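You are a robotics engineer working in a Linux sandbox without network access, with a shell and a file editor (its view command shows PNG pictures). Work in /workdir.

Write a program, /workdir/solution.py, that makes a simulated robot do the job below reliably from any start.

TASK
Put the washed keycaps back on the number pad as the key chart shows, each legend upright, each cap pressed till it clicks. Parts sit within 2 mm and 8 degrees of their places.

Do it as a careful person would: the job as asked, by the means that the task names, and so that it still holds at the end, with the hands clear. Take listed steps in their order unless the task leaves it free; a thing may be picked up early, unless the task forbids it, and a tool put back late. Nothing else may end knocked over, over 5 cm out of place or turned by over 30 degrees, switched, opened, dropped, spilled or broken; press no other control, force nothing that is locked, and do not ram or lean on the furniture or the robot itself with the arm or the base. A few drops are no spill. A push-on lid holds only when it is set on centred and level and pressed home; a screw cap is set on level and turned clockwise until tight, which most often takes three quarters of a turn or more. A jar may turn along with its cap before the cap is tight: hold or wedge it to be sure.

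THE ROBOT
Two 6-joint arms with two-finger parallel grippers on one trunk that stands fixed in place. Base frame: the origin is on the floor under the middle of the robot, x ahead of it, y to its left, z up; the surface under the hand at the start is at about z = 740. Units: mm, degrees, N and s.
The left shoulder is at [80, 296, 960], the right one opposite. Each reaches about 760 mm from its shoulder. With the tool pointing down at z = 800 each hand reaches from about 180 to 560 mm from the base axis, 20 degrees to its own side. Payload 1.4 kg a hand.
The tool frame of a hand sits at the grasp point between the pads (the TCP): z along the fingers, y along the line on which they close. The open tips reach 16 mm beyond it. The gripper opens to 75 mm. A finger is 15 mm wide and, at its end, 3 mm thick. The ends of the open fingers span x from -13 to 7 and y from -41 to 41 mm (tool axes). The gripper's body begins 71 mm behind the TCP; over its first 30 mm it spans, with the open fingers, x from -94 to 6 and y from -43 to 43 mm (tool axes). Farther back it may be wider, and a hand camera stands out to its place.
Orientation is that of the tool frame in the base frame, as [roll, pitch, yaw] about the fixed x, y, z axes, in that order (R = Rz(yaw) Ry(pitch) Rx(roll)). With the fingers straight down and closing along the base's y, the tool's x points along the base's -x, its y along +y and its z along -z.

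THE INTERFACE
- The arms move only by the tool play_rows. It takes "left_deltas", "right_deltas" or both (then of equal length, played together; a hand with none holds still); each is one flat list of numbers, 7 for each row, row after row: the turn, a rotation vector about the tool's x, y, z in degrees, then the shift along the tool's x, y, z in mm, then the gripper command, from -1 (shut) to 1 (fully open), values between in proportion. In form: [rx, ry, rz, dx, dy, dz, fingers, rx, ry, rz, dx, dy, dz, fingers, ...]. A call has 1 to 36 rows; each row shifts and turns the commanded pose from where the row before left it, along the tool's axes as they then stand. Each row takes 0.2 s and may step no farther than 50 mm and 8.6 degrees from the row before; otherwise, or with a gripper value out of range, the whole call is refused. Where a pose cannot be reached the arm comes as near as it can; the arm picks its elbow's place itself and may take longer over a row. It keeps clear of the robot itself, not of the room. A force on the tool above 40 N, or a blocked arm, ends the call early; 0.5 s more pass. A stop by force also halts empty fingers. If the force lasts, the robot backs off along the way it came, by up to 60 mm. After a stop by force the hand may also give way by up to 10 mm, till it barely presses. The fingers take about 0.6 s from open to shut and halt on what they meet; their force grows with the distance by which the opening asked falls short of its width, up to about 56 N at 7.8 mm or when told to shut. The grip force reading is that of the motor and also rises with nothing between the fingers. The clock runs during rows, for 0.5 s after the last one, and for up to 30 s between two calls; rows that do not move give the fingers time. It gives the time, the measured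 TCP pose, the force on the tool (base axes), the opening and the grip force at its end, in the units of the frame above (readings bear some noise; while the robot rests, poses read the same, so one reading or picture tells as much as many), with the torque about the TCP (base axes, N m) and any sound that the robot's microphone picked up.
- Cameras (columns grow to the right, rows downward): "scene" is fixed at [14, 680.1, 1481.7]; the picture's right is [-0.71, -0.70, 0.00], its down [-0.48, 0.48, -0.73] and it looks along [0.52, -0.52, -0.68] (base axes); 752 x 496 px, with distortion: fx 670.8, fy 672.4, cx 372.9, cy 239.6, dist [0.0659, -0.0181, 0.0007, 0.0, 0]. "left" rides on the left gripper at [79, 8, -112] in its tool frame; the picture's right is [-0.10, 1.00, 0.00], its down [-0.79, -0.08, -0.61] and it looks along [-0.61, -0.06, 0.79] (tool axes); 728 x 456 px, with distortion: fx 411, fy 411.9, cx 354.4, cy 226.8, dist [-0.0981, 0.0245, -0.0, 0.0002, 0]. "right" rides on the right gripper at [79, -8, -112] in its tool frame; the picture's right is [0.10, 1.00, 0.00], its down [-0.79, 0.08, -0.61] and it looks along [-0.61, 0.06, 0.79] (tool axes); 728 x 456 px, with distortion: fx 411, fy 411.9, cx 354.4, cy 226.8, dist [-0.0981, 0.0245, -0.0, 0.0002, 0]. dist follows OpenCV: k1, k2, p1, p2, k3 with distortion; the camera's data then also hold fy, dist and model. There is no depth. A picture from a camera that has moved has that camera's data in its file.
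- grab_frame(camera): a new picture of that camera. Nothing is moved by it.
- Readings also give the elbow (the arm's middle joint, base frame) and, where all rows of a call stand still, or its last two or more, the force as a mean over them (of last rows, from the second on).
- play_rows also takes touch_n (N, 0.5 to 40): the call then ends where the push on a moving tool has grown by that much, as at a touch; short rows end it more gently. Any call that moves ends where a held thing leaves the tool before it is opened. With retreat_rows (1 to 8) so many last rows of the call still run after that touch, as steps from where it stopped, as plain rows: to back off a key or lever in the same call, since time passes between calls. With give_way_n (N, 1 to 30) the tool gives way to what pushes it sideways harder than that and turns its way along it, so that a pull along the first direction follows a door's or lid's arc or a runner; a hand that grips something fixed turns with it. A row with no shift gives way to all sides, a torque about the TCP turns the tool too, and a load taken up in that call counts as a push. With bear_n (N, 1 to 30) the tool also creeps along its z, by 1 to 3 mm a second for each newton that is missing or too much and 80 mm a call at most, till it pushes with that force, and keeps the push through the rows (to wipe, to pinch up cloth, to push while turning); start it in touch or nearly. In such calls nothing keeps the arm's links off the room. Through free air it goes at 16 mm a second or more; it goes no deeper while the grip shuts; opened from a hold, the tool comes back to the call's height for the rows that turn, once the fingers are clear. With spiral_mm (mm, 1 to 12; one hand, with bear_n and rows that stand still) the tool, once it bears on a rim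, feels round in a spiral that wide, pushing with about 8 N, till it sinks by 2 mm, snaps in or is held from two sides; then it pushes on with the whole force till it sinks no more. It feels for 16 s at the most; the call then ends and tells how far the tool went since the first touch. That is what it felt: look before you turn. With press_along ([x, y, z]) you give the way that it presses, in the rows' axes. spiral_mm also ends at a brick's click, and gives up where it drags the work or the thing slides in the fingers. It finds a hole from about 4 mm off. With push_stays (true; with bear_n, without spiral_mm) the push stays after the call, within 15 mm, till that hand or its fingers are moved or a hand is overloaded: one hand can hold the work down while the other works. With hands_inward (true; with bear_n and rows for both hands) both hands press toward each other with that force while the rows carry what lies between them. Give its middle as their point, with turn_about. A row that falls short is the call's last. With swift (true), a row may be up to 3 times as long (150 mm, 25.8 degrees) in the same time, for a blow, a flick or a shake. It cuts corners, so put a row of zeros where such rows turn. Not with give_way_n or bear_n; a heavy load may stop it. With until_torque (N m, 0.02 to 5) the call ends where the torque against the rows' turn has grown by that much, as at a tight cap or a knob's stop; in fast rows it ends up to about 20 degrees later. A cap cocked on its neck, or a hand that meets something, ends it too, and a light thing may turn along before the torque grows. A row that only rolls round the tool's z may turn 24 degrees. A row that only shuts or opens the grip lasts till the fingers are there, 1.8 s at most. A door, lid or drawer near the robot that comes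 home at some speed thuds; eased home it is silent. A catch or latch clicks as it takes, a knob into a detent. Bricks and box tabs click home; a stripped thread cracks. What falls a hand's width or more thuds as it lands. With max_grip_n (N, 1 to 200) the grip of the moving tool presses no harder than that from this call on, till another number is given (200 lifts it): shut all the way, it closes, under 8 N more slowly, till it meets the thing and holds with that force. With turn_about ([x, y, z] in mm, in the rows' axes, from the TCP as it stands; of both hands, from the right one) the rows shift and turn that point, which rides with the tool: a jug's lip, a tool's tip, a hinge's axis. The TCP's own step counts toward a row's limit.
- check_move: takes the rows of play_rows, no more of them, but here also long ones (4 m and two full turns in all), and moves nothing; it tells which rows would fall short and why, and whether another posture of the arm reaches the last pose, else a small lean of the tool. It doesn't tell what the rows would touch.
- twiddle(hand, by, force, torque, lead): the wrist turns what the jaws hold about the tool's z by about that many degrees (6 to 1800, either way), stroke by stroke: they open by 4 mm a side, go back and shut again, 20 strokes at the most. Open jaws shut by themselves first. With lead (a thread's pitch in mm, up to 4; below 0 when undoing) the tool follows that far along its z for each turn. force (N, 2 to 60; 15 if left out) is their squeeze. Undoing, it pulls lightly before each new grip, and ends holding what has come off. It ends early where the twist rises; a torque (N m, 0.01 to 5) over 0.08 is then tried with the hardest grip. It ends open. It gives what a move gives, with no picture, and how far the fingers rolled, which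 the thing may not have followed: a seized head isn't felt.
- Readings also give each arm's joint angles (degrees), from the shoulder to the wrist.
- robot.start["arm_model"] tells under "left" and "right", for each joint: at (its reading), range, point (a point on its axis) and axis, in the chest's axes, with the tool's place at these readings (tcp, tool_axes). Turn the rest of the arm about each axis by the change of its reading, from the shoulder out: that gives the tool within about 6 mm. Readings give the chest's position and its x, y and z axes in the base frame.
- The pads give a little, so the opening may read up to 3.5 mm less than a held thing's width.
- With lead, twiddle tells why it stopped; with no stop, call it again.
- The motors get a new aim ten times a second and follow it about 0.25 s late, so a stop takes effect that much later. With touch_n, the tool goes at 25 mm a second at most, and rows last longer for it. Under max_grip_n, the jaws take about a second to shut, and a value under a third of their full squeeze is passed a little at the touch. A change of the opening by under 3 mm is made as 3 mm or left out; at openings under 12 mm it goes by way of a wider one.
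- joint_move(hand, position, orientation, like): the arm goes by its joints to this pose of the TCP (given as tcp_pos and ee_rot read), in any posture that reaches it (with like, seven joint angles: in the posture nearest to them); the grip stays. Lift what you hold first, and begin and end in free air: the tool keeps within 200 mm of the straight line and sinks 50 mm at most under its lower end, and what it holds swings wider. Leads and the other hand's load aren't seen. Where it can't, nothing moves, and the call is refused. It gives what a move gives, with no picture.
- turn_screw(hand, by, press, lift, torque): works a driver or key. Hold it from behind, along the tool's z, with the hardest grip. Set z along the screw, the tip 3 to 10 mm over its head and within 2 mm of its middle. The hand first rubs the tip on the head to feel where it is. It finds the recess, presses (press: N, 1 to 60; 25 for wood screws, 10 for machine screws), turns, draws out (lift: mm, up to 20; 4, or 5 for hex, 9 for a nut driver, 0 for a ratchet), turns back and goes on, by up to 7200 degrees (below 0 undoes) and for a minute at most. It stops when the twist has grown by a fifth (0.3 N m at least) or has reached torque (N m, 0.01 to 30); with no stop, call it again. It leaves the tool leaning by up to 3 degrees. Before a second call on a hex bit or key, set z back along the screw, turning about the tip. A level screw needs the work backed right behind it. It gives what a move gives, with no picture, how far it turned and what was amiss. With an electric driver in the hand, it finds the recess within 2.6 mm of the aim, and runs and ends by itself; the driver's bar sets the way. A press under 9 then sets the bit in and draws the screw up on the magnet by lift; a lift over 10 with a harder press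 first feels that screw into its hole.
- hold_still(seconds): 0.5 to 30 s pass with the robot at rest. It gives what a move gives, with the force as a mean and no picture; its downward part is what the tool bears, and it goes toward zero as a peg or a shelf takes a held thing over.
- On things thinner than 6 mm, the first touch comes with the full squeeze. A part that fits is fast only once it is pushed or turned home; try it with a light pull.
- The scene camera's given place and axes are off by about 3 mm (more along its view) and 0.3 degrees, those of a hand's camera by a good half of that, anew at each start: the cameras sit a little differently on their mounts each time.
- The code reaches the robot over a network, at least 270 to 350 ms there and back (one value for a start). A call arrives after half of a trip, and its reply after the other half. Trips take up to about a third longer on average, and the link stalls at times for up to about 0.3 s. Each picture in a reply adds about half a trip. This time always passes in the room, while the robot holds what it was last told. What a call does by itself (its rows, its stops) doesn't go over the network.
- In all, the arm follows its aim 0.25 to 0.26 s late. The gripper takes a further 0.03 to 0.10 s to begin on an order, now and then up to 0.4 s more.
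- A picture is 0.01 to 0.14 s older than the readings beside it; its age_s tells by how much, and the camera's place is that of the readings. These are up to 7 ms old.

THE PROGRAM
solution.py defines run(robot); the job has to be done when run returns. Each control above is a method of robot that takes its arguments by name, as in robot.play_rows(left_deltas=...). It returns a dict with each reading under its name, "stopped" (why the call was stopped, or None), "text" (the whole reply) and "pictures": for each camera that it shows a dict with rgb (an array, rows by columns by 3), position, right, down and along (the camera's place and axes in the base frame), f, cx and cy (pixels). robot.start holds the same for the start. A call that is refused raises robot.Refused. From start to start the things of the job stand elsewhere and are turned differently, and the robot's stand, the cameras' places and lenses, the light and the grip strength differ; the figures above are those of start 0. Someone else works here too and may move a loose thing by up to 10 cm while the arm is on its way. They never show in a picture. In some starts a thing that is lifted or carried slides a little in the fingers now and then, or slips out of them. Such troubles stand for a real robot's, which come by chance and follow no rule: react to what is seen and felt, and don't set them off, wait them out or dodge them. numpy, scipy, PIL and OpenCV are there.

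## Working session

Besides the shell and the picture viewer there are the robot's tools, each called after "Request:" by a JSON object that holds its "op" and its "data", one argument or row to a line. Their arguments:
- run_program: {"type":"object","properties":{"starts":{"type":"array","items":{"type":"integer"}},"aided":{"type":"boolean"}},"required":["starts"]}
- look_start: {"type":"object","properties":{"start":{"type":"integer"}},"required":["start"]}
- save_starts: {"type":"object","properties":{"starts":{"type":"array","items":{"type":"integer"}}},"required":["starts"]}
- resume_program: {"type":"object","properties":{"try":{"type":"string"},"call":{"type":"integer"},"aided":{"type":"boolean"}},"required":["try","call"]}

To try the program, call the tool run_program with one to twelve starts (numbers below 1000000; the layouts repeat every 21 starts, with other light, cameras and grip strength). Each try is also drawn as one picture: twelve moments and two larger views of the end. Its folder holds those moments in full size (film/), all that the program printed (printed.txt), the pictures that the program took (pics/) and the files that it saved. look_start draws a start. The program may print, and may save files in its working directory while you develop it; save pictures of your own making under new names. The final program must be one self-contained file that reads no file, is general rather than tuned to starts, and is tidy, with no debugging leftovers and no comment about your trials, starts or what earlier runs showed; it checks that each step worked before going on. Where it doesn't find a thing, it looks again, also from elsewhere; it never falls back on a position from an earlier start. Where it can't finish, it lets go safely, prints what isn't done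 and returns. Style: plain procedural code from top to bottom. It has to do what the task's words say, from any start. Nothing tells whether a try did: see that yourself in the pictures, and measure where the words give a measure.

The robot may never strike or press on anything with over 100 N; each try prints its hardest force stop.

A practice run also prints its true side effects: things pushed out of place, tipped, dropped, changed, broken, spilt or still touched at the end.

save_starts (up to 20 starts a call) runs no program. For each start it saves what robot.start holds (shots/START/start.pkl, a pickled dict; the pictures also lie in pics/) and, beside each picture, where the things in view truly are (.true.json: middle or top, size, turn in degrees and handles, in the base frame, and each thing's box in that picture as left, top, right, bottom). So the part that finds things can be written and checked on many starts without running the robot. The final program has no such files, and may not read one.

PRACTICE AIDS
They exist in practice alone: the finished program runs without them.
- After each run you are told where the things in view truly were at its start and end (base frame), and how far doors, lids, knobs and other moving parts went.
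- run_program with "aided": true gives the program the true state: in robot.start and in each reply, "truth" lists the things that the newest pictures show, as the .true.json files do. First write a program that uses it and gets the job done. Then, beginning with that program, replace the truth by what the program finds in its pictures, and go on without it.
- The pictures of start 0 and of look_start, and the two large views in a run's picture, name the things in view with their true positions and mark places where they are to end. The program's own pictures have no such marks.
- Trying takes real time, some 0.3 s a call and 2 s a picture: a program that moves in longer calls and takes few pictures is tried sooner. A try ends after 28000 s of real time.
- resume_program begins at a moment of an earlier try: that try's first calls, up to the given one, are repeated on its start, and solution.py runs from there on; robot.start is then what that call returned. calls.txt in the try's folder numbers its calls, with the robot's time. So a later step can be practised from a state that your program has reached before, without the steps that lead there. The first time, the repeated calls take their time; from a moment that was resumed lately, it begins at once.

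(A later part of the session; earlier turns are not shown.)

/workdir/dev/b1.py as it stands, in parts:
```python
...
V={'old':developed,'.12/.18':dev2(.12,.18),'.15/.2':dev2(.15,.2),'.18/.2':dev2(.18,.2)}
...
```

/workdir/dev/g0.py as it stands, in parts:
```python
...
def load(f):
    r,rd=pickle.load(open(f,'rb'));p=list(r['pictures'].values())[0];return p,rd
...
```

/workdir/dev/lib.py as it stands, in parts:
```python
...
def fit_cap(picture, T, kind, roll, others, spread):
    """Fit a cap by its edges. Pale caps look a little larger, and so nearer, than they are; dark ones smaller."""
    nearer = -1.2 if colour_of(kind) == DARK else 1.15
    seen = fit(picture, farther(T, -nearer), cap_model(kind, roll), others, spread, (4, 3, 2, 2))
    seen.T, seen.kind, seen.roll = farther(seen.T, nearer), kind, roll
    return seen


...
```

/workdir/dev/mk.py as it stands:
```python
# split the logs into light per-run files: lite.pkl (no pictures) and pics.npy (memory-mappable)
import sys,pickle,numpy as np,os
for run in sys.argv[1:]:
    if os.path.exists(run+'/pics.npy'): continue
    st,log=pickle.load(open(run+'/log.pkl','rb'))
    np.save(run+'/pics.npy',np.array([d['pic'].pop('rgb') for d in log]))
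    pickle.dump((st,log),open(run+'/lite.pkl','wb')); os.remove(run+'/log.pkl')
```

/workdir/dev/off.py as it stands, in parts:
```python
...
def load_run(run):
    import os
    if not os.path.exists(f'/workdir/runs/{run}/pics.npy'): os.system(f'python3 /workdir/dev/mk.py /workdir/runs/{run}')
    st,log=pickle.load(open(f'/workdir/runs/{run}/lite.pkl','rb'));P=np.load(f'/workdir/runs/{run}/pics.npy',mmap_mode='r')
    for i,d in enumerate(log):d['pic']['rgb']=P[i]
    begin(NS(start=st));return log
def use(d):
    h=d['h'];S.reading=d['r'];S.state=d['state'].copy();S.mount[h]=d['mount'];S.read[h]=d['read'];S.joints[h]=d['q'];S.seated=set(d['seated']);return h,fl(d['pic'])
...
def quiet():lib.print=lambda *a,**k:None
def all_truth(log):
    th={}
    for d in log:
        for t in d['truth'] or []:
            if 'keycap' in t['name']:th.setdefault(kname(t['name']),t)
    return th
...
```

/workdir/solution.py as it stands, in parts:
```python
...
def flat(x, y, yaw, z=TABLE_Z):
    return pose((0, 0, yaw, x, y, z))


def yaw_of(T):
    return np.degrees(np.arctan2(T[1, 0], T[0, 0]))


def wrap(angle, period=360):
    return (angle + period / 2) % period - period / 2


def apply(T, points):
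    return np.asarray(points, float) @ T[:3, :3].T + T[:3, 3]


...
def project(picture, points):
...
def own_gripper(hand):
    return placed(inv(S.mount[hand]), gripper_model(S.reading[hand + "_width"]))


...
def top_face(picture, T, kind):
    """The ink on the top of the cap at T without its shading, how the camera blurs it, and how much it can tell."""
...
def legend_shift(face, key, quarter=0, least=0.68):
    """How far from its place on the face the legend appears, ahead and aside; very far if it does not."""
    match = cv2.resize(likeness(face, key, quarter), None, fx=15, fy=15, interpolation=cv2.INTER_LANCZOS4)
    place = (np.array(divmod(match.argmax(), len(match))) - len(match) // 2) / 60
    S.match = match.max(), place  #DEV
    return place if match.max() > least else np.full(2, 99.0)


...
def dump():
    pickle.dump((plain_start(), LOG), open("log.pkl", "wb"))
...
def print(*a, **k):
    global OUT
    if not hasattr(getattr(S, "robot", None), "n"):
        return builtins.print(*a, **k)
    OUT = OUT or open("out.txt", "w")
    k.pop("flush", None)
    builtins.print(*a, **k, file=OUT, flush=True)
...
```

Request:
{"op": "run_program", "data": {
  "starts": [1,2,3,4,6,7,8,9,10,11,12,13],
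  "aided": true
}}

```text
start 1: the program ran to its end; ended at 422 s after 215 calls; force stops 0; side effects: none; picture: runs/057_start1/film.png
truly, at the start (base frame, mm): num lock keycap middle [363.0, 133.0, 746.0], turned -89.0 degrees; slash keycap middle [438.0, 302.0, 746.0], turned -154.0 degrees; star keycap middle [357.0, 375.0, 746.0], turned 168.0 degrees; minus keycap middle [539.0, 288.0, 746.0], turned 176.0 degrees; digit seven keycap middle [336.0, 74.0, 746.0], turned 74.0 degrees; digit eight keycap middle [558.0, 226.0, 746.0], turned -171.0 degrees; digit nine keycap middle [594.0, -207.0, 746.0], turned -140.0 degrees; plus keycap middle [454.0, -62.0, 746.0], turned -145.0 degrees; digit four keycap middle [600.0, 226.0, 746.0], turned 144.0 degrees; digit five keycap middle [639.0, -176.0, 746.0], turned 5.0 degrees; digit six keycap middle [501.0, 267.0, 746.0], turned -131.0 degrees; digit one keycap middle [505.0, 223.0, 746.0], turned 155.0 degrees; digit two keycap middle [549.0, -28.0, 746.0], turned -17.0 degrees; digit three keycap middle [441.0, 10.0, 746.0], turned -59.0 degrees; enter keycap middle [514.0, 376.0, 746.0], turned -97.0 degrees; digit zero keycap middle [523.0, -145.0, 746.0], turned 168.0 degrees
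truly, at the end (base frame, mm): num lock keycap middle [363.0, 133.0, 746.0], turned -89.0 degrees; slash keycap middle [438.0, 302.0, 746.0], turned -154.0 degrees; star keycap middle [357.0, 375.0, 746.0], turned 168.0 degrees; minus keycap middle [539.0, 288.0, 746.0], turned 176.0 degrees; digit seven keycap middle [336.0, 74.0, 746.0], turned 74.0 degrees; digit eight keycap middle [558.0, 226.0, 746.0], turned -171.0 degrees; digit nine keycap middle [594.0, -207.0, 746.0], turned -140.0 degrees; plus keycap middle [454.0, -62.0, 746.0], turned -145.0 degrees; digit four keycap middle [600.0, 226.0, 746.0], turned 144.0 degrees; digit five keycap middle [639.0, -176.0, 746.0], turned 5.0 degrees; digit six keycap middle [501.0, 267.0, 746.0], turned -131.0 degrees; digit one keycap middle [505.0, 223.0, 746.0], turned 155.0 degrees; digit two keycap middle [549.0, -28.0, 746.0], turned -17.0 degrees; digit three keycap middle [441.0, 10.0, 746.0], turned -59.0 degrees; enter keycap middle [514.0, 376.0, 746.0], turned -97.0 degrees; digit zero keycap middle [523.0, -145.0, 746.0], turned 168.0 degrees
truly, parts that move: minus switch stem slides from 0 (shut) to 3 (open) mm: -0 at the start, -0 to -0 on the way, -0 at the end; plus switch stem slides from 0 (shut) to 3 (open) mm: -0 at the start, -0 to -0 on the way, -0 at the end; enter switch stem slides from 0 (shut) to 3 (open) mm: -0 at the start, -0 to -0 on the way, -0 at the end; digit three switch stem slides from 0 (shut) to 3 (open) mm: -0 at the start, -0 to -0 on the way, -0 at the end
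END 84

start 2: the program ran to its end; ended at 340 s after 171 calls; force stops 0; side effects: none; picture: runs/057_start2/film.png
truly, at the start (base frame, mm): num lock keycap middle [536.0, 195.0, 746.0], turned 56.0 degrees; star keycap middle [546.0, 400.0, 746.0], turned 71.0 degrees; minus keycap middle [541.0, -220.0, 746.0], turned -169.0 degrees; digit seven keycap middle [550.0, -75.0, 746.0], turned 68.0 degrees; digit eight keycap middle [511.0, 266.0, 746.0], turned 28.0 degrees; digit nine keycap middle [414.0, 71.0, 746.0], turned -154.0 degrees; plus keycap middle [658.0, -239.0, 746.0], turned 25.0 degrees; digit four keycap middle [379.0, 207.0, 746.0], turned 120.0 degrees; digit five keycap middle [462.0, -39.0, 746.0], turned 165.0 degrees; digit six keycap middle [596.0, -28.0, 746.0], turned -22.0 degrees; digit one keycap middle [361.0, 334.0, 746.0], turned -112.0 degrees; digit two keycap middle [550.0, 269.0, 746.0], turned 82.0 degrees; digit three keycap middle [500.0, -75.0, 746.0], turned -83.0 degrees; enter keycap middle [449.0, 152.0, 746.0], turned 53.0 degrees; digit zero keycap middle [481.0, -262.0, 746.0], turned -144.0 degrees; decimal point keycap middle [520.0, -114.0, 746.0], turned -97.0 degrees
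truly, at the end (base frame, mm): num lock keycap middle [536.0, 195.0, 746.0], turned 56.0 degrees; slash keycap middle [619.0, 380.0, 746.0], turned 98.0 degrees; star keycap middle [546.0, 400.0, 746.0], turned 71.0 degrees; minus keycap middle [541.0, -220.0, 746.0], turned -169.0 degrees; digit seven keycap middle [550.0, -75.0, 746.0], turned 68.0 degrees; digit eight keycap middle [511.0, 266.0, 746.0], turned 28.0 degrees; digit nine keycap middle [414.0, 71.0, 746.0], turned -154.0 degrees; plus keycap middle [658.0, -239.0, 746.0], turned 25.0 degrees; digit four keycap middle [379.0, 207.0, 746.0], turned 120.0 degrees; digit five keycap middle [462.0, -39.0, 746.0], turned 165.0 degrees; digit six keycap middle [596.0, -28.0, 746.0], turned -22.0 degrees; digit one keycap middle [361.0, 334.0, 746.0], turned -112.0 degrees; digit two keycap middle [550.0, 269.0, 746.0], turned 82.0 degrees; digit three keycap middle [500.0, -75.0, 746.0], turned -83.0 degrees; enter keycap middle [449.0, 152.0, 746.0], turned 53.0 degrees; digit zero keycap middle [481.0, -262.0, 746.0], turned -144.0 degrees
truly, parts that move: digit zero switch stem slides from 0 (shut) to 3 (open) mm: -0 at the start, -0 to -0 on the way, -0 at the end; digit two switch stem slides from 0 (shut) to 3 (open) mm: -0 at the start, -0 to -0 on the way, -0 at the end; enter switch stem slides from 0 (shut) to 3 (open) mm: -0 at the start, -0 to -0 on the way, -0 at the end; decimal point switch stem slides from 0 (shut) to 3 (open) mm: -0 at the start, -0 to -0 on the way, -0 at the end; plus switch stem slides from 0 (shut) to 3 (open) mm: -0 at the start, -0 to -0 on the way, -0 at the end; digit one switch stem slides from 0 (shut) to 3 (open) mm: -0 at the start, -0 to -0 on the way,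 -0 at the end; digit seven switch stem slides from 0 (shut) to 3 (open) mm: -0 at the start, -0 to -0 on the way, -0 at the end; digit four switch stem slides from 0 (shut) to 3 (open) mm: -0 at the start, -0 to -0 on the way, -0 at the end
END 66

start 3: the program ran to its end; ended at 377 s after 188 calls; force stops 0; side effects: none; picture: runs/057_start3/film.png
truly, at the start (base frame, mm): num lock keycap middle [429.0, 182.0, 746.0], turned -167.0 degrees; slash keycap middle [435.0, 132.0, 746.0], turned -103.0 degrees; star keycap middle [298.0, 193.0, 746.0], turned 87.0 degrees; minus keycap middle [413.0, -57.0, 746.0], turned 49.0 degrees; digit seven keycap middle [579.0, -160.0, 746.0], turned -26.0 degrees; digit eight keycap middle [391.0, 293.0, 746.0], turned -167.0 degrees; digit nine keycap middle [388.0, 112.0, 746.0], turned -131.0 degrees; plus keycap middle [612.0, -52.0, 746.0], turned -164.0 degrees; digit four keycap middle [581.0, 267.0, 746.0], turned 112.0 degrees; digit five keycap middle [323.0, -33.0, 746.0], turned -84.0 degrees; digit six keycap middle [713.0, 331.0, 746.0], turned -90.0 degrees; digit one keycap middle [544.0, 307.0, 746.0], turned -90.0 degrees; digit two keycap middle [565.0, -72.0, 746.0], turned -18.0 degrees; digit three keycap middle [561.0, 195.0, 746.0], turned 53.0 degrees; enter keycap middle [477.0, 269.0, 746.0], turned -22.0 degrees; digit zero keycap middle [355.0, -139.0, 746.0], turned 115.0 degrees
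truly, at the end (base frame, mm): num lock keycap middle [429.0, 182.0, 746.0], turned -167.0 degrees; slash keycap middle [435.0, 132.0, 746.0], turned -103.0 degrees; star keycap middle [298.0, 193.0, 746.0], turned 87.0 degrees; minus keycap middle [413.0, -57.0, 746.0], turned 49.0 degrees; digit seven keycap middle [579.0, -160.0, 746.0], turned -26.0 degrees; digit eight keycap middle [391.0, 293.0, 746.0], turned -167.0 degrees; digit nine keycap middle [388.0, 112.0, 746.0], turned -131.0 degrees; plus keycap middle [612.0, -52.0, 746.0], turned -164.0 degrees; digit four keycap middle [581.0, 267.0, 746.0], turned 112.0 degrees; digit five keycap middle [323.0, -33.0, 746.0], turned -84.0 degrees; digit six keycap middle [713.0, 331.0, 746.0], turned -90.0 degrees; digit one keycap middle [544.0, 307.0, 746.0], turned -90.0 degrees; digit two keycap middle [565.0, -72.0, 746.0], turned -18.0 degrees; digit three keycap middle [561.0, 195.0, 746.0], turned 53.0 degrees; enter keycap middle [477.0, 269.0, 746.0], turned -22.0 degrees; digit zero keycap middle [355.0, -139.0, 746.0], turned 115.0 degrees
END 78

start 4: the program ran to its end; ended at 234 s after 107 calls; force stops 0; side effects: none; picture: runs/057_start4/film.png
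truly, at the start (base frame, mm): num lock keycap middle [687.0, 328.0, 746.0], turned 31.0 degrees; slash keycap middle [331.0, 266.0, 746.0], turned 158.0 degrees; star keycap middle [535.0, 205.0, 746.0], turned 114.0 degrees; minus keycap middle [372.0, -184.0, 746.0], turned -46.0 degrees; digit seven keycap middle [465.0, 153.0, 746.0], turned 126.0 degrees; digit eight keycap middle [421.0, 127.0, 746.0], turned 97.0 degrees; digit nine keycap middle [474.0, -54.0, 746.0], turned 41.0 degrees; plus keycap middle [318.0, -90.0, 746.0], turned 114.0 degrees; digit four keycap middle [310.0, 80.0, 746.0], turned 149.0 degrees; digit five keycap middle [475.0, -123.0, 746.0], turned 11.0 degrees; digit six keycap middle [515.0, 156.0, 746.0], turned 76.0 degrees; digit one keycap middle [346.0, 381.0, 746.0], turned -160.0 degrees; digit two keycap middle [478.0, -198.0, 746.0], turned 163.0 degrees; digit three keycap middle [523.0, -83.0, 746.0], turned -64.0 degrees; enter keycap middle [668.0, 255.0, 746.0], turned -56.0 degrees; digit zero keycap middle [575.0, -126.0, 746.0], turned 132.0 degrees
truly, at the end (base frame, mm): num lock keycap middle [687.0, 328.0, 746.0], turned 31.0 degrees; star keycap middle [535.0, 205.0, 746.0], turned 114.0 degrees; minus keycap middle [372.0, -184.0, 746.0], turned -46.0 degrees; digit eight keycap middle [421.0, 127.0, 746.0], turned 97.0 degrees; digit nine keycap middle [474.0, -54.0, 746.0], turned 41.0 degrees; plus keycap middle [318.0, -90.0, 746.0], turned 114.0 degrees; digit four keycap middle [310.0, 80.0, 746.0], turned 149.0 degrees; digit five keycap middle [475.0, -123.0, 746.0], turned 11.0 degrees; digit six keycap middle [515.0, 156.0, 746.0], turned 76.0 degrees; digit one keycap middle [346.0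, 381.0, 746.0], turned -160.0 degrees; digit two keycap middle [478.0, -198.0, 746.0], turned 163.0 degrees; digit three keycap middle [523.0, -83.0, 746.0], turned -64.0 degrees; enter keycap middle [668.0, 255.0, 746.0], turned -56.0 degrees; digit zero keycap middle [575.0, -126.0, 746.0], turned 132.0 degrees; decimal point keycap middle [379.0, -97.0, 746.0], turned -151.0 degrees; digit four switch stem middle [523.0, 78.0, 765.0], slid to -0.0 (shut 0.0, open 3.0)
truly, parts that move: digit four switch stem slides from 0 (shut) to 3 (open) mm: -0 at the start, -0 to -0 on the way, -0 at the end
END 36

start 6: the program ran to its end; ended at 271 s after 138 calls; force stops 0; side effects: none; picture: runs/057_start6/film.png
truly, at the start (base frame, mm): num lock keycap middle [541.0, 316.0, 746.0], turned 179.0 degrees; slash keycap middle [593.0, 336.0, 746.0], turned -170.0 degrees; star keycap middle [351.0, 299.0, 746.0], turned -167.0 degrees; minus keycap middle [404.0, 18.0, 746.0], turned 98.0 degrees; digit seven keycap middle [590.0, -125.0, 746.0], turned 124.0 degrees; digit eight keycap middle [474.0, 73.0, 746.0], turned -91.0 degrees; digit nine keycap middle [369.0, 244.0, 746.0], turned 56.0 degrees; plus keycap middle [491.0, -147.0, 746.0], turned 133.0 degrees; digit four keycap middle [401.0, 100.0, 746.0], turned 151.0 degrees; digit five keycap middle [502.0, -45.0, 746.0], turned -121.0 degrees; digit six keycap middle [625.0, 62.0, 746.0], turned -61.0 degrees; digit one keycap middle [611.0, -14.0, 746.0], turned -50.0 degrees; digit two keycap middle [420.0, 316.0, 746.0], turned 18.0 degrees; digit three keycap middle [421.0, 204.0, 746.0], turned 99.0 degrees; enter keycap middle [500.0, 492.0, 746.0], turned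 50.0 degrees; digit zero keycap middle [552.0, 27.0, 746.0], turned -13.0 degrees
truly, at the end (base frame, mm): num lock keycap middle [541.0, 316.0, 746.0], turned 179.0 degrees; slash keycap middle [593.0, 336.0, 746.0], turned -170.0 degrees; star keycap middle [351.0, 299.0, 746.0], turned -167.0 degrees; minus keycap middle [404.0, 18.0, 746.0], turned 98.0 degrees; digit seven keycap middle [590.0, -125.0, 746.0], turned 124.0 degrees; digit eight keycap middle [474.0, 73.0, 746.0], turned -91.0 degrees; digit nine keycap middle [369.0, 244.0, 746.0], turned 56.0 degrees; plus keycap middle [491.0, -147.0, 746.0], turned 133.0 degrees; digit four keycap middle [401.0, 100.0, 746.0], turned 151.0 degrees; digit five keycap middle [502.0, -45.0, 746.0], turned -121.0 degrees; digit six keycap middle [625.0, 62.0, 746.0], turned -61.0 degrees; digit one keycap middle [611.0, -14.0, 746.0], turned -50.0 degrees; digit two keycap middle [420.0, 316.0, 746.0], turned 18.0 degrees; digit three keycap middle [421.0, 204.0, 746.0], turned 99.0 degrees; enter keycap middle [500.0, 492.0, 746.0], turned 50.0 degrees; digit zero keycap middle [552.0, 27.0, 746.0], turned -13.0 degrees
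END 54

start 7: the program ran to its end; ended at 330 s after 184 calls; force stops 0; side effects: none; picture: runs/057_start7/film.png
truly, at the start (base frame, mm): num lock keycap middle [560.0, 278.0, 746.0], turned 55.0 degrees; slash keycap middle [334.0, 292.0, 746.0], turned 87.0 degrees; star keycap middle [513.0, 258.0, 746.0], turned -87.0 degrees; minus keycap middle [426.0, 108.0, 746.0], turned 17.0 degrees; digit eight keycap middle [307.0, 217.0, 746.0], turned 42.0 degrees; digit nine keycap middle [340.0, -41.0, 746.0], turned -179.0 degrees; plus keycap middle [405.0, 158.0, 746.0], turned -102.0 degrees; digit four keycap middle [468.0, 394.0, 746.0], turned -148.0 degrees; digit five keycap middle [594.0, 2.0, 746.0], turned 116.0 degrees; digit six keycap middle [518.0, -19.0, 746.0], turned -138.0 degrees; digit one keycap middle [627.0, 416.0, 746.0], turned 178.0 degrees; digit two keycap middle [509.0, 369.0, 746.0], turned 118.0 degrees; digit three keycap middle [360.0, 77.0, 746.0], turned -176.0 degrees; enter keycap middle [487.0, 48.0, 746.0], turned -85.0 degrees; digit zero keycap middle [400.0, 215.0, 746.0], turned 17.0 degrees; decimal point keycap middle [588.0, -141.0, 746.0], turned -9.0 degrees
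truly, at the end (base frame, mm): num lock keycap middle [560.0, 278.0, 746.0], turned 55.0 degrees; star keycap middle [513.0, 258.0, 746.0], turned -87.0 degrees; minus keycap middle [426.0, 108.0, 746.0], turned 17.0 degrees; digit seven keycap middle [744.0, -96.0, 746.0], turned -117.0 degrees; digit nine keycap middle [340.0, -41.0, 746.0], turned -179.0 degrees; plus keycap middle [405.0, 158.0, 746.0], turned -102.0 degrees; digit four keycap middle [468.0, 394.0, 746.0], turned -148.0 degrees; digit five keycap middle [594.0, 2.0, 746.0], turned 116.0 degrees; digit six keycap middle [518.0, -19.0, 746.0], turned -138.0 degrees; digit one keycap middle [627.0, 416.0, 746.0], turned 178.0 degrees; digit two keycap middle [509.0, 369.0, 746.0], turned 118.0 degrees; digit three keycap middle [360.0, 77.0, 746.0], turned -176.0 degrees; enter keycap middle [487.0, 48.0, 746.0], turned -85.0 degrees; digit zero keycap middle [400.0, 215.0, 746.0], turned 17.0 degrees; decimal point keycap middle [588.0, -141.0, 746.0], turned -9.0 degrees; digit four switch stem middle [523.0, 178.0, 765.0], slid to -0.0 (shut 0.0, open 3.0)
truly, parts that move: enter switch stem slides from 0 (shut) to 3 (open) mm: -0 at the start, -0 to -0 on the way, -0 at the end; digit zero switch stem slides from 0 (shut) to 3 (open) mm: -0 at the start, -0 to -0 on the way, -0 at the end; digit seven switch stem slides from 0 (shut) to 3 (open) mm: -0 at the start, -0 to -0 on the way, -0 at the end; num lock switch stem slides from 0 (shut) to 3 (open) mm: -0 at the start, -0 to -0 on the way, -0 at the end; digit one switch stem slides from 0 (shut) to 3 (open) mm: -0 at the start, -0 to -0 on the way, -0 at the end; decimal point switch stem slides from 0 (shut) to 3 (open) mm: -0 at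 the start, -0 to -0 on the way, -0 at the end; digit four switch stem slides from 0 (shut) to 3 (open) mm: -0 at the start, -0 to -0 on the way, -0 at the end
END 78

start 8: the program ran to its end; ended at 297 s after 142 calls; force stops 0; side effects: none; picture: runs/057_start8/film.png
truly, at the start (base frame, mm): num lock keycap middle [582.0, -72.0, 746.0], turned -148.0 degrees; slash keycap middle [428.0, 114.0, 746.0], turned 33.0 degrees; star keycap middle [457.0, 258.0, 746.0], turned -153.0 degrees; minus keycap middle [529.0, -158.0, 746.0], turned 118.0 degrees; digit seven keycap middle [436.0, 63.0, 746.0], turned 81.0 degrees; digit eight keycap middle [625.0, 409.0, 746.0], turned -60.0 degrees; digit nine keycap middle [336.0, 161.0, 746.0], turned 138.0 degrees; plus keycap middle [427.0, -183.0, 746.0], turned -168.0 degrees; digit four keycap middle [365.0, 313.0, 746.0], turned 148.0 degrees; digit five keycap middle [500.0, -43.0, 746.0], turned 135.0 degrees; digit six keycap middle [523.0, 304.0, 746.0], turned 13.0 degrees; digit one keycap middle [422.0, 431.0, 746.0], turned 28.0 degrees; digit two keycap middle [324.0, 77.0, 746.0], turned -38.0 degrees; digit three keycap middle [634.0, 246.0, 746.0], turned 29.0 degrees; enter keycap middle [526.0, 358.0, 746.0], turned 116.0 degrees; digit zero keycap middle [622.0, -6.0, 746.0], turned 81.0 degrees
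truly, at the end (base frame, mm): num lock keycap middle [582.0, -72.0, 746.0], turned -148.0 degrees; slash keycap middle [428.0, 114.0, 746.0], turned 33.0 degrees; star keycap middle [457.0, 258.0, 746.0], turned -153.0 degrees; digit seven keycap middle [436.0, 63.0, 746.0], turned 81.0 degrees; digit eight keycap middle [625.0, 409.0, 746.0], turned -60.0 degrees; digit nine keycap middle [336.0, 161.0, 746.0], turned 138.0 degrees; plus keycap middle [427.0, -183.0, 746.0], turned -168.0 degrees; digit four keycap middle [365.0, 313.0, 746.0], turned 148.0 degrees; digit six keycap middle [523.0, 304.0, 746.0], turned 13.0 degrees; digit one keycap middle [422.0, 431.0, 746.0], turned 28.0 degrees; digit two keycap middle [324.0, 77.0, 746.0], turned -38.0 degrees; digit three keycap middle [634.0, 246.0, 746.0], turned 29.0 degrees; enter keycap middle [526.0, 358.0, 746.0], turned 116.0 degrees; digit zero keycap middle [622.0, -6.0, 746.0], turned 81.0 degrees; decimal point keycap middle [283.0, -8.0, 746.0], turned -34.0 degrees; digit zero switch stem middle [485.0, 169.0, 765.0], slid to -0.0 (shut 0.0, open 3.0)
truly, parts that move: digit zero switch stem slides from 0 (shut) to 3 (open) mm: -0 at the start, -0 to -0 on the way, -0 at the end
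END 48

start 9: the program ran to its end; ended at 206 s after 91 calls; force stops 0; side effects: none; picture: runs/057_start9/film.png
truly, at the start (base frame, mm): num lock keycap middle [625.0, 209.0, 746.0], turned 10.0 degrees; slash keycap middle [434.0, 89.0, 746.0], turned 135.0 degrees; star keycap middle [569.0, 323.0, 746.0], turned 134.0 degrees; minus keycap middle [632.0, 4.0, 746.0], turned -92.0 degrees; digit seven keycap middle [492.0, -156.0, 746.0], turned -143.0 degrees; digit eight keycap middle [435.0, 215.0, 746.0], turned -166.0 degrees; digit nine keycap middle [607.0, -158.0, 746.0], turned -97.0 degrees; plus keycap middle [338.0, -201.0, 746.0], turned -72.0 degrees; digit four keycap middle [352.0, 71.0, 746.0], turned 77.0 degrees; digit five keycap middle [628.0, -247.0, 746.0], turned -10.0 degrees; digit six keycap middle [585.0, 368.0, 746.0], turned -168.0 degrees; digit one keycap middle [349.0, -20.0, 746.0], turned 1.0 degrees; digit two keycap middle [561.0, 160.0, 746.0], turned -41.0 degrees; digit three keycap middle [494.0, 188.0, 746.0], turned 39.0 degrees; enter keycap middle [499.0, -61.0, 746.0], turned -122.0 degrees; digit zero keycap middle [581.0, -224.0, 746.0], turned -134.0 degrees
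truly, at the end (base frame, mm): num lock keycap middle [625.0, 209.0, 746.0], turned 10.0 degrees; slash keycap middle [434.0, 89.0, 746.0], turned 135.0 degrees; star keycap middle [569.0, 323.0, 746.0], turned 134.0 degrees; minus keycap middle [632.0, 4.0, 746.0], turned -92.0 degrees; digit seven keycap middle [492.0, -156.0, 746.0], turned -143.0 degrees; digit eight keycap middle [435.0, 215.0, 746.0], turned -166.0 degrees; digit nine keycap middle [607.0, -158.0, 746.0], turned -97.0 degrees; plus keycap middle [338.0, -201.0, 746.0], turned -72.0 degrees; digit four keycap middle [352.0, 71.0, 746.0], turned 77.0 degrees; digit five keycap middle [628.0, -247.0, 746.0], turned -10.0 degrees; digit six keycap middle [585.0, 368.0, 746.0], turned -168.0 degrees; digit one keycap middle [349.0, -20.0, 746.0], turned 1.0 degrees; digit two keycap middle [561.0, 160.0, 746.0], turned -41.0 degrees; digit three keycap middle [494.0, 188.0, 746.0], turned 39.0 degrees; enter keycap middle [499.0, -61.0, 746.0], turned -122.0 degrees; digit zero keycap middle [581.0, -224.0, 746.0], turned -134.0 degrees
END 30

start 10: the program ran to its end; ended at 393 s after 191 calls; force stops 0; side effects: none; picture: runs/057_start10/film.png
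truly, at the start (base frame, mm): num lock keycap middle [578.0, 143.0, 746.0], turned 99.0 degrees; slash keycap middle [372.0, 14.0, 746.0], turned 79.0 degrees; star keycap middle [489.0, 326.0, 746.0], turned 57.0 degrees; minus keycap middle [427.0, -74.0, 746.0], turned -89.0 degrees; digit seven keycap middle [389.0, -46.0, 746.0], turned 3.0 degrees; digit eight keycap middle [537.0, 334.0, 746.0], turned 37.0 degrees; digit nine keycap middle [340.0, 196.0, 746.0], turned -98.0 degrees; plus keycap middle [530.0, -57.0, 746.0], turned 51.0 degrees; digit four keycap middle [653.0, 254.0, 746.0], turned 159.0 degrees; digit five keycap middle [526.0, -250.0, 746.0], turned -177.0 degrees; digit six keycap middle [449.0, 167.0, 746.0], turned -23.0 degrees; digit one keycap middle [553.0, 246.0, 746.0], turned -177.0 degrees; digit two keycap middle [319.0, 46.0, 746.0], turned 102.0 degrees; digit three keycap middle [544.0, -168.0, 746.0], turned 80.0 degrees; enter keycap middle [497.0, -124.0, 746.0], turned -56.0 degrees; digit zero keycap middle [382.0, 65.0, 746.0], turned -61.0 degrees
truly, at the end (base frame, mm): num lock keycap middle [578.0, 143.0, 746.0], turned 99.0 degrees; slash keycap middle [372.0, 14.0, 746.0], turned 79.0 degrees; star keycap middle [489.0, 326.0, 746.0], turned 57.0 degrees; minus keycap middle [427.0, -74.0, 746.0], turned -89.0 degrees; digit seven keycap middle [389.0, -46.0, 746.0], turned 3.0 degrees; digit eight keycap middle [537.0, 334.0, 746.0], turned 37.0 degrees; digit nine keycap middle [340.0, 196.0, 746.0], turned -98.0 degrees; plus keycap middle [530.0, -57.0, 746.0], turned 51.0 degrees; digit four keycap middle [653.0, 254.0, 746.0], turned 159.0 degrees; digit five keycap middle [526.0, -250.0, 746.0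], turned -177.0 degrees; digit six keycap middle [449.0, 167.0, 746.0], turned -23.0 degrees; digit one keycap middle [553.0, 246.0, 746.0], turned -177.0 degrees; digit two keycap middle [319.0, 46.0, 746.0], turned 102.0 degrees; digit three keycap middle [544.0, -168.0, 746.0], turned 80.0 degrees; enter keycap middle [497.0, -124.0, 746.0], turned -56.0 degrees; digit zero keycap middle [382.0, 65.0, 746.0], turned -61.0 degrees
END 78

start 11: the program ran to its end; ended at 353 s after 193 calls; force stops 0; side effects: none; picture: runs/057_start11/film.png
truly, at the start (base frame, mm): num lock keycap middle [523.0, 175.0, 746.0], turned -88.0 degrees; slash keycap middle [396.0, -51.0, 746.0], turned -100.0 degrees; star keycap middle [455.0, 338.0, 746.0], turned 170.0 degrees; minus keycap middle [378.0, 25.0, 746.0], turned -120.0 degrees; digit seven keycap middle [477.0, -113.0, 746.0], turned 91.0 degrees; digit eight keycap middle [508.0, -71.0, 746.0], turned 97.0 degrees; digit nine keycap middle [354.0, 242.0, 746.0], turned 20.0 degrees; plus keycap middle [559.0, -221.0, 746.0], turned 100.0 degrees; digit four keycap middle [419.0, 62.0, 746.0], turned -82.0 degrees; digit five keycap middle [449.0, -210.0, 746.0], turned -143.0 degrees; digit six keycap middle [595.0, 215.0, 746.0], turned 126.0 degrees; digit one keycap middle [443.0, 155.0, 746.0], turned 137.0 degrees; digit two keycap middle [701.0, 334.0, 746.0], turned -83.0 degrees; digit three keycap middle [612.0, 130.0, 746.0], turned 26.0 degrees; enter keycap middle [583.0, 384.0, 746.0], turned -60.0 degrees; digit zero keycap middle [499.0, -166.0, 746.0], turned -141.0 degrees
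truly, at the end (base frame, mm): num lock keycap middle [523.0, 175.0, 746.0], turned -88.0 degrees; slash keycap middle [396.0, -51.0, 746.0], turned -100.0 degrees; star keycap middle [455.0, 338.0, 746.0], turned 170.0 degrees; minus keycap middle [378.0, 25.0, 746.0], turned -120.0 degrees; digit seven keycap middle [477.0, -113.0, 746.0], turned 91.0 degrees; digit eight keycap middle [508.0, -71.0, 746.0], turned 97.0 degrees; digit nine keycap middle [354.0, 242.0, 746.0], turned 20.0 degrees; plus keycap middle [559.0, -221.0, 746.0], turned 100.0 degrees; digit four keycap middle [419.0, 62.0, 746.0], turned -82.0 degrees; digit five keycap middle [449.0, -210.0, 746.0], turned -143.0 degrees; digit six keycap middle [595.0, 215.0, 746.0], turned 126.0 degrees; digit one keycap middle [443.0, 155.0, 746.0], turned 137.0 degrees; digit two keycap middle [701.0, 334.0, 746.0], turned -83.0 degrees; digit three keycap middle [612.0, 130.0, 746.0], turned 26.0 degrees; enter keycap middle [583.0, 384.0, 746.0], turned -60.0 degrees; digit zero keycap middle [499.0, -166.0, 746.0], turned -141.0 degrees
END 84

start 12: the program ran to its end; ended at 349 s after 161 calls; force stops 0; side effects: none; picture: runs/057_start12/film.png
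truly, at the start (base frame, mm): num lock keycap middle [633.0, 298.0, 746.0], turned -180.0 degrees; slash keycap middle [576.0, 231.0, 746.0], turned 129.0 degrees; star keycap middle [462.0, 389.0, 746.0], turned 137.0 degrees; minus keycap middle [501.0, -48.0, 746.0], turned 26.0 degrees; digit seven keycap middle [651.0, -200.0, 746.0], turned 46.0 degrees; digit eight keycap middle [468.0, 293.0, 746.0], turned -123.0 degrees; digit nine keycap middle [535.0, -191.0, 746.0], turned -10.0 degrees; plus keycap middle [637.0, -251.0, 746.0], turned 103.0 degrees; digit four keycap middle [521.0, 215.0, 746.0], turned -29.0 degrees; digit five keycap middle [354.0, -56.0, 746.0], turned -112.0 degrees; digit six keycap middle [339.0, 56.0, 746.0], turned -39.0 degrees; digit one keycap middle [642.0, 24.0, 746.0], turned -7.0 degrees; digit two keycap middle [374.0, 214.0, 746.0], turned 130.0 degrees; digit three keycap middle [394.0, -254.0, 746.0], turned 168.0 degrees; enter keycap middle [415.0, 175.0, 746.0], turned 13.0 degrees; digit zero keycap middle [424.0, 101.0, 746.0], turned -37.0 degrees
truly, at the end (base frame, mm): num lock keycap middle [633.0, 298.0, 746.0], turned -180.0 degrees; star keycap middle [462.0, 389.0, 746.0], turned 137.0 degrees; minus keycap middle [501.0, -48.0, 746.0], turned 26.0 degrees; digit seven keycap middle [651.0, -200.0, 746.0], turned 46.0 degrees; digit eight keycap middle [468.0, 293.0, 746.0], turned -123.0 degrees; digit nine keycap middle [535.0, -191.0, 746.0], turned -10.0 degrees; plus keycap middle [637.0, -251.0, 746.0], turned 103.0 degrees; digit five keycap middle [354.0, -56.0, 746.0], turned -112.0 degrees; digit six keycap middle [339.0, 56.0, 746.0], turned -39.0 degrees; digit two keycap middle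 [374.0, 214.0, 746.0], turned 130.0 degrees; digit three keycap middle [394.0, -254.0, 746.0], turned 168.0 degrees; enter keycap middle [415.0, 175.0, 746.0], turned 13.0 degrees; digit zero keycap middle [424.0, 101.0, 746.0], turned -37.0 degrees; scrap tray middle [361.0, -625.0, 751.0], turned -90.0 degrees; new fan middle [234.0, -635.0, 747.0], turned -78.0 degrees; number pad middle [529.0, 50.0, 750.0], turned -90.0 degrees
truly, parts that move: plus switch stem slides from 0 (shut) to 3 (open) mm: -0 at the start, -0 to -0 on the way, -0 at the end; enter switch stem slides from 0 (shut) to 3 (open) mm: -0 at the start, -0 to -0 on the way, -0 at the end; decimal point switch stem slides from 0 (shut) to 3 (open) mm: -0 at the start, -0 to -0 on the way, -0 at the end; digit zero switch stem slides from 0 (shut) to 3 (open) mm: -0 at the start, -0 to -0 on the way, -0 at the end; digit seven switch stem slides from 0 (shut) to 3 (open) mm: -0 at the start, -0 to -0 on the way, -0 at the end; digit one switch stem slides from 0 (shut) to 3 (open) mm: -0 at the start, -0 to -0 on the way, -0 at the end; minus switch stem slides from 0 (shut) to 3 (open) mm: -0 at the start, -0 to -0 on the way, -0 at the end; num lock switch stem slides from 0 (shut) to 3 (open) mm: -0 at the start, -0 to -0 on the way, -0 at the end
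END 60

start 13: the program ran to its end; ended at 351 s after 188 calls; force stops 0; side effects: none; picture: runs/057_start13/film.png
truly, at the start (base frame, mm): num lock keycap middle [341.0, 299.0, 746.0], turned 86.0 degrees; slash keycap middle [402.0, 259.0, 746.0], turned -158.0 degrees; star keycap middle [557.0, -35.0, 746.0], turned -59.0 degrees; minus keycap middle [419.0, 77.0, 746.0], turned 69.0 degrees; digit seven keycap middle [483.0, -72.0, 746.0], turned 7.0 degrees; digit eight keycap middle [473.0, 232.0, 746.0], turned 81.0 degrees; digit nine keycap middle [612.0, -140.0, 746.0], turned 128.0 degrees; plus keycap middle [325.0, 79.0, 746.0], turned 121.0 degrees; digit four keycap middle [385.0, 190.0, 746.0], turned -120.0 degrees; digit five keycap middle [427.0, -29.0, 746.0], turned -4.0 degrees; digit six keycap middle [593.0, 221.0, 746.0], turned -159.0 degrees; digit one keycap middle [505.0, 334.0, 746.0], turned 68.0 degrees; digit two keycap middle [438.0, 32.0, 746.0], turned 82.0 degrees; digit three keycap middle [378.0, 144.0, 746.0], turned -135.0 degrees; enter keycap middle [488.0, 160.0, 746.0], turned -76.0 degrees; digit zero keycap middle [528.0, -144.0, 746.0], turned 36.0 degrees
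truly, at the end (base frame, mm): num lock keycap middle [341.0, 299.0, 746.0], turned 86.0 degrees; slash keycap middle [402.0, 259.0, 746.0], turned -158.0 degrees; star keycap middle [557.0, -35.0, 746.0], turned -59.0 degrees; minus keycap middle [419.0, 77.0, 746.0], turned 69.0 degrees; digit seven keycap middle [483.0, -72.0, 746.0], turned 7.0 degrees; digit eight keycap middle [473.0, 232.0, 746.0], turned 81.0 degrees; digit nine keycap middle [612.0, -140.0, 746.0], turned 128.0 degrees; plus keycap middle [325.0, 79.0, 746.0], turned 121.0 degrees; digit four keycap middle [385.0, 190.0, 746.0], turned -120.0 degrees; digit five keycap middle [427.0, -29.0, 746.0], turned -4.0 degrees; digit six keycap middle [593.0, 221.0, 746.0], turned -159.0 degrees; digit one keycap middle [505.0, 334.0, 746.0], turned 68.0 degrees; digit two keycap middle [438.0, 32.0, 746.0], turned 82.0 degrees; digit three keycap middle [378.0, 144.0, 746.0], turned -135.0 degrees; enter keycap middle [488.0, 160.0, 746.0], turned -76.0 degrees; digit zero keycap middle [528.0, -144.0, 746.0], turned 36.0 degrees
truly, parts that move: minus switch stem slides from 0 (shut) to 3 (open) mm: -0 at the start, -0 to -0 on the way, -0 at the end; plus switch stem slides from 0 (shut) to 3 (open) mm: -0 at the start, -0 to -0 on the way, -0 at the end
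END 78
```

```bash
cd /workdir && cp dev/final_056.py solution.py && cat > dev/yb.py <<'E'
import sys,glob,os; sys.path.insert(0,'dev')
from off import *
from multiprocessing import Pool
quiet()
def one(run):
    log=load_run(run);th=all_truth(log);rows=[]
    for o in pickle.load(open(f'runs/{run}/way.pkl','rb')):
        d=log[o['n']];h,p=use(d);key=o['key']
        if key not in th:continue
        T=o['seen']@flat(0,0,o['turned'],0)      # x ahead of the fingers
        rel=wrap(th[key]['yaw']+90-yaw_of(o['camera']@T))
        if min(abs(rel),180-abs(rel))>15:continue
        q=0 if abs(rel)<90 else 2
        m=legend_shift(top_face(p,T,key),key,q,0.5)
        c=project(p,apply(T,(0,0,6))).round().astype(int)
        rows.append(dict(o,run=run,sg=1-q,m=m,T=T,cam=inv(T)[:3,3],crop=p['rgb'][c[1]-50:c[1]+50,c[0]-70:c[0]+70].copy(),pic={k:(v-(c[0]-70) if k=='cx' else v-(c[1]-50) if k=='cy' else v) for k,v in p.items() if k not in('rgb','things')},grip=own_gripper(h)))
    return rows
if __name__=='__main__':
    with Pool(2) as P:R=sum(P.map(one,[os.path.basename(r) for r in sorted(glob.glob('runs/057_*'))]),[])
    pickle.dump(R,open('dev/yb.pkl','wb'));print(len(R))
E
python dev/yb.py; cat > dev/yc.py <<'E'
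import pickle,numpy as np
np.set_printoptions(precision=3,suppress=True,linewidth=200)
def report(R,get,show=False):
  for name,ks in (('dark',['/','Num','-','*']),('zero',['0'])):
    for tilt in (28,10,-6):
        Q=[r for r in R if r['key'] in ks and r['tilt']==tilt and abs(get(r))<1]
        A=np.array([[(r['key']==k)*r['sg'] for k in ks]+[r['hand']=='left',r['hand']=='right',r['cam'][1]] for r in Q],float);y=np.array([get(r) for r in Q])
        x=np.linalg.lstsq(A,y)[0];e=y-A@x;g={}
        for r,v in zip(Q,e):g.setdefault((r['run'],r['key']),[]).append(v)
        print(name,tilt,len(g),'groups; offsets',x[:len(ks)],'bias',x[len(ks):],'rms %.3f within %.3f mean-of-group rms %.3f'%(e.std(),np.sqrt(np.mean([np.var(v,ddof=1) for v in g.values()])),np.std([np.mean(v) for v in g.values()])))
if __name__=='__main__':
    R=pickle.load(open('/workdir/dev/yb.pkl','rb'));report(R,lambda r:r['m'][1])
E
python dev/yc.py
```

```text
774
dark 28 39 groups; offsets [ 0.101  0.091  0.117 -0.1  ] bias [-0.022 -0.02   0.013] rms 0.057 within 0.045 mean-of-group rms 0.039
dark 10 35 groups; offsets [ 0.078  0.081  0.145 -0.071] bias [ 0.001 -0.017  0.005] rms 0.058 within 0.048 mean-of-group rms 0.037
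dark -6 29 groups; offsets [ 0.063  0.09   0.131 -0.069] bias [-0.014  0.018  0.006] rms 0.088 within 0.074 mean-of-group rms 0.057
zero 28 10 groups; offsets [0.118] bias [-0.032  0.045  0.025] rms 0.099 within 0.083 mean-of-group rms 0.063
zero 10 9 groups; offsets [0.105] bias [-0.021  0.029  0.019] rms 0.075 within 0.048 mean-of-group rms 0.061
zero -6 7 groups; offsets [0.14] bias [0.013 0.012 0.019] rms 0.049 within 0.041 mean-of-group rms 0.032
```

```bash
cd /workdir && cat > dev/yd.py <<'E'
import sys; sys.path.insert(0,'dev')
from off import *
from yc import report
from multiprocessing import Pool
R=pickle.load(open('dev/yb.pkl','rb'))
def variants(r):
    p=dict(r['pic'],rgb=r['crop']);key=r['key'];q=1-r['sg'];T=r['T'];out={}
    ms=lambda T:legend_shift(top_face(p,T,key),key,q,0.5)[1]
    out['base']=r['m'][1]
    s=fit_cap(p,T,key,0,[r['grip']],(1.5,1.5,6,4,4,4));out['again']=ms(s.T)
    s2=fit_cap(p,s.T,key,0,[r['grip']],(10,1.5,6,4,4,4));out['free']=ms(s2.T)
    F=inv(r['camera'])@flat(*(r['camera']@T)[:2,3],yaw_of(r['camera']@T),(r['camera']@T)[2,3])
    for sp in (0.1,0.3):
        out['tight%.1f'%sp]=ms(fit_cap(p,F,key,0,[r['grip']],(sp,sp,6,4,4,4)).T)
    return out
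if __name__=='__main__':
    with Pool(2) as P:V=P.map(variants,R)
    for r,v in zip(R,V):r['v']=v
    for k in V[0]:print(k);report(R,lambda r:r['v'][k])
    g={}
    for r in R:
        if r['key'] in '/0' and r['tilt']==28:g.setdefault((r['key'],r['run'],r['hand'],r['sg']),[]).append(r['m'][1]*r['sg'])
    for k in sorted(g):print(k,np.array(g[k]),'%.2f'%np.median(g[k]))
E
time python dev/yd.py
```

```text
base
dark 28 39 groups; offsets [ 0.101  0.091  0.117 -0.1  ] bias [-0.022 -0.02   0.013] rms 0.057 within 0.045 mean-of-group rms 0.039
dark 10 35 groups; offsets [ 0.078  0.081  0.145 -0.071] bias [ 0.001 -0.017  0.005] rms 0.058 within 0.048 mean-of-group rms 0.037
dark -6 29 groups; offsets [ 0.063  0.09   0.131 -0.069] bias [-0.014  0.018  0.006] rms 0.088 within 0.074 mean-of-group rms 0.057
zero 28 10 groups; offsets [0.118] bias [-0.032  0.045  0.025] rms 0.099 within 0.083 mean-of-group rms 0.063
zero 10 9 groups; offsets [0.105] bias [-0.021  0.029  0.019] rms 0.075 within 0.048 mean-of-group rms 0.061
zero -6 7 groups; offsets [0.14] bias [0.013 0.012 0.019] rms 0.049 within 0.041 mean-of-group rms 0.032
again
dark 28 39 groups; offsets [ 0.085  0.085  0.119 -0.125] bias [-0.013 -0.002  0.018] rms 0.061 within 0.056 mean-of-group rms 0.033
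dark 10 35 groups; offsets [ 0.079  0.086  0.134 -0.087] bias [ 0.004 -0.014  0.008] rms 0.059 within 0.053 mean-of-group rms 0.033
dark -6 29 groups; offsets [ 0.058  0.092  0.131 -0.067] bias [-0.013  0.025  0.008] rms 0.087 within 0.074 mean-of-group rms 0.054
zero 28 10 groups; offsets [0.118] bias [-0.013  0.044  0.029] rms 0.116 within 0.101 mean-of-group rms 0.070
zero 10 9 groups; offsets [0.102] bias [-0.028  0.027  0.022] rms 0.099 within 0.067 mean-of-group rms 0.078
zero -6 7 groups; offsets [0.146] bias [0.004 0.006 0.02 ] rms 0.068 within 0.054 mean-of-group rms 0.047
free
dark 28 39 groups; offsets [ 0.036  0.044  0.104 -0.229] bias [0.019 0.086 0.027] rms 0.170 within 0.132 mean-of-group rms 0.121
dark 10 35 groups; offsets [-0.036  0.102  0.037 -0.247] bias [ 0.038 -0.015  0.032] rms 0.245 within 0.205 mean-of-group rms 0.158
dark -6 29 groups; offsets [-0.162  0.039  0.09  -0.206] bias [0.011 0.069 0.045] rms 0.338 within 0.310 mean-of-group rms 0.186
zero 28 10 groups; offsets [0.12] bias [0.004 0.04  0.03 ] rms 0.120 within 0.104 mean-of-group rms 0.073
zero 10 9 groups; offsets [0.084] bias [-0.044  0.021  0.022] rms 0.142 within 0.100 mean-of-group rms 0.109
zero -6 7 groups; offsets [0.186] bias [-0.034 -0.034  0.026] rms 0.188 within 0.165 mean-of-group rms 0.112
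tight0.1
dark 28 39 groups; offsets [ 0.115  0.104  0.127 -0.072] bias [-0.023 -0.045  0.009] rms 0.069 within 0.046 mean-of-group rms 0.055
dark 10 35 groups; offsets [ 0.087  0.081  0.153 -0.063] bias [ 0.002 -0.015  0.003] rms 0.065 within 0.049 mean-of-group rms 0.048
dark -6 29 groups; offsets [ 0.069  0.084  0.144 -0.08 ] bias [-0.019  0.017  0.005] rms 0.098 within 0.082 mean-of-group rms 0.063
zero 28 10 groups; offsets [0.122] bias [0.073 0.034 0.004] rms 0.072 within 0.050 mean-of-group rms 0.055
zero 10 9 groups; offsets [0.12] bias [-0.004  0.049  0.013] rms 0.048 within 0.038 mean-of-group rms 0.033
zero -6 7 groups; offsets [0.132] bias [0.019 0.027 0.017] rms 0.036 within 0.037 mean-of-group rms 0.013
tight0.3
dark 28 39 groups; offsets [ 0.115  0.103  0.125 -0.073] bias [-0.023 -0.043  0.009] rms 0.068 within 0.046 mean-of-group rms 0.054
dark 10 35 groups; offsets [ 0.086  0.081  0.153 -0.063] bias [ 0.001 -0.015  0.004] rms 0.065 within 0.049 mean-of-group rms 0.047
dark -6 29 groups; offsets [ 0.069  0.082  0.145 -0.081] bias [-0.019  0.017  0.005] rms 0.098 within 0.081 mean-of-group rms 0.063
zero 28 10 groups; offsets [0.125] bias [0.077 0.038 0.007] rms 0.069 within 0.051 mean-of-group rms 0.051
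zero 10 9 groups; offsets [0.118] bias [-0.008  0.046  0.013] rms 0.050 within 0.037 mean-of-group rms 0.037
zero -6 7 groups; offsets [0.134] bias [0.019 0.023 0.017] rms 0.036 within 0.036 mean-of-group rms 0.014
('/', '057_start1', 'left', 1) [ 0.05   0.083  0.217 -0.05   0.183  0.15 ] 0.12
('/', '057_start10', 'left', -1) [ 0.017 -0.017 -0.033  0.117 -0.017  0.183] 0.00
('/', '057_start11', 'left', 1) [0.083 0.017 0.05  0.05  0.1   0.033] 0.05
('/', '057_start12', 'left', -1) [ 0.05   0.117 -0.     0.217  0.083  0.183] 0.10
('/', '057_start13', 'left', 1) [-0.067  0.017  0.017 -0.15   0.     0.017] 0.01
('/', '057_start2', 'left', -1) [0.15  0.2   0.15  0.2   0.183 0.2  ] 0.19
('/', '057_start3', 'left', 1) [0.117 0.133 0.133 0.    0.117 0.067] 0.12
('/', '057_start4', 'left', -1) [0.283 0.283 0.233 0.2   0.167 0.217] 0.23
('/', '057_start7', 'left', -1) [ 0.167  0.183 -0.     0.25   0.167  0.15 ] 0.17
('/', '057_start8', 'left', -1) [0.033 0.067 0.067 0.117 0.083 0.1  ] 0.07
('/', '057_start9', 'right', -1) [0.05  0.067 0.033 0.05  0.083 0.167] 0.06
('0', '057_start1', 'right', -1) [-0.017 -0.083 -0.1    0.267 -0.067 -0.167] -0.07
('0', '057_start10', 'right', 1) [ 0.283  0.317  0.25  -0.05   0.267  0.367] 0.28
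('0', '057_start11', 'right', 1) [-0.05  -0.15   0.267  0.     0.433  0.05 ] 0.03
('0', '057_start12', 'right', 1) [ 0.25   0.267  0.283 -0.033  0.25  -0.083] 0.25
('0', '057_start13', 'right', -1) [ 0.2   -0.183 -0.183  0.183 -0.183  0.167] -0.01
('0', '057_start2', 'right', 1) [-0.05  -0.1    0.383  0.033 -0.067 -0.083] -0.06
('0', '057_start3', 'right', -1) [-0.117 -0.1   -0.017  0.383 -0.    -0.117] -0.06
('0', '057_start4', 'right', -1) [-0.05  -0.183 -0.067  0.35  -0.     0.333] -0.03
('0', '057_start7', 'left', -1) [ 0.383  0.117 -0.167  0.217  0.433  0.45 ] 0.30
('0', '057_start9', 'right', 1) [0.467 0.483 0.467 0.05  0.483 0.067] 0.47
real	0m17.325s
user	0m32.582s
sys	0m0.415s
```

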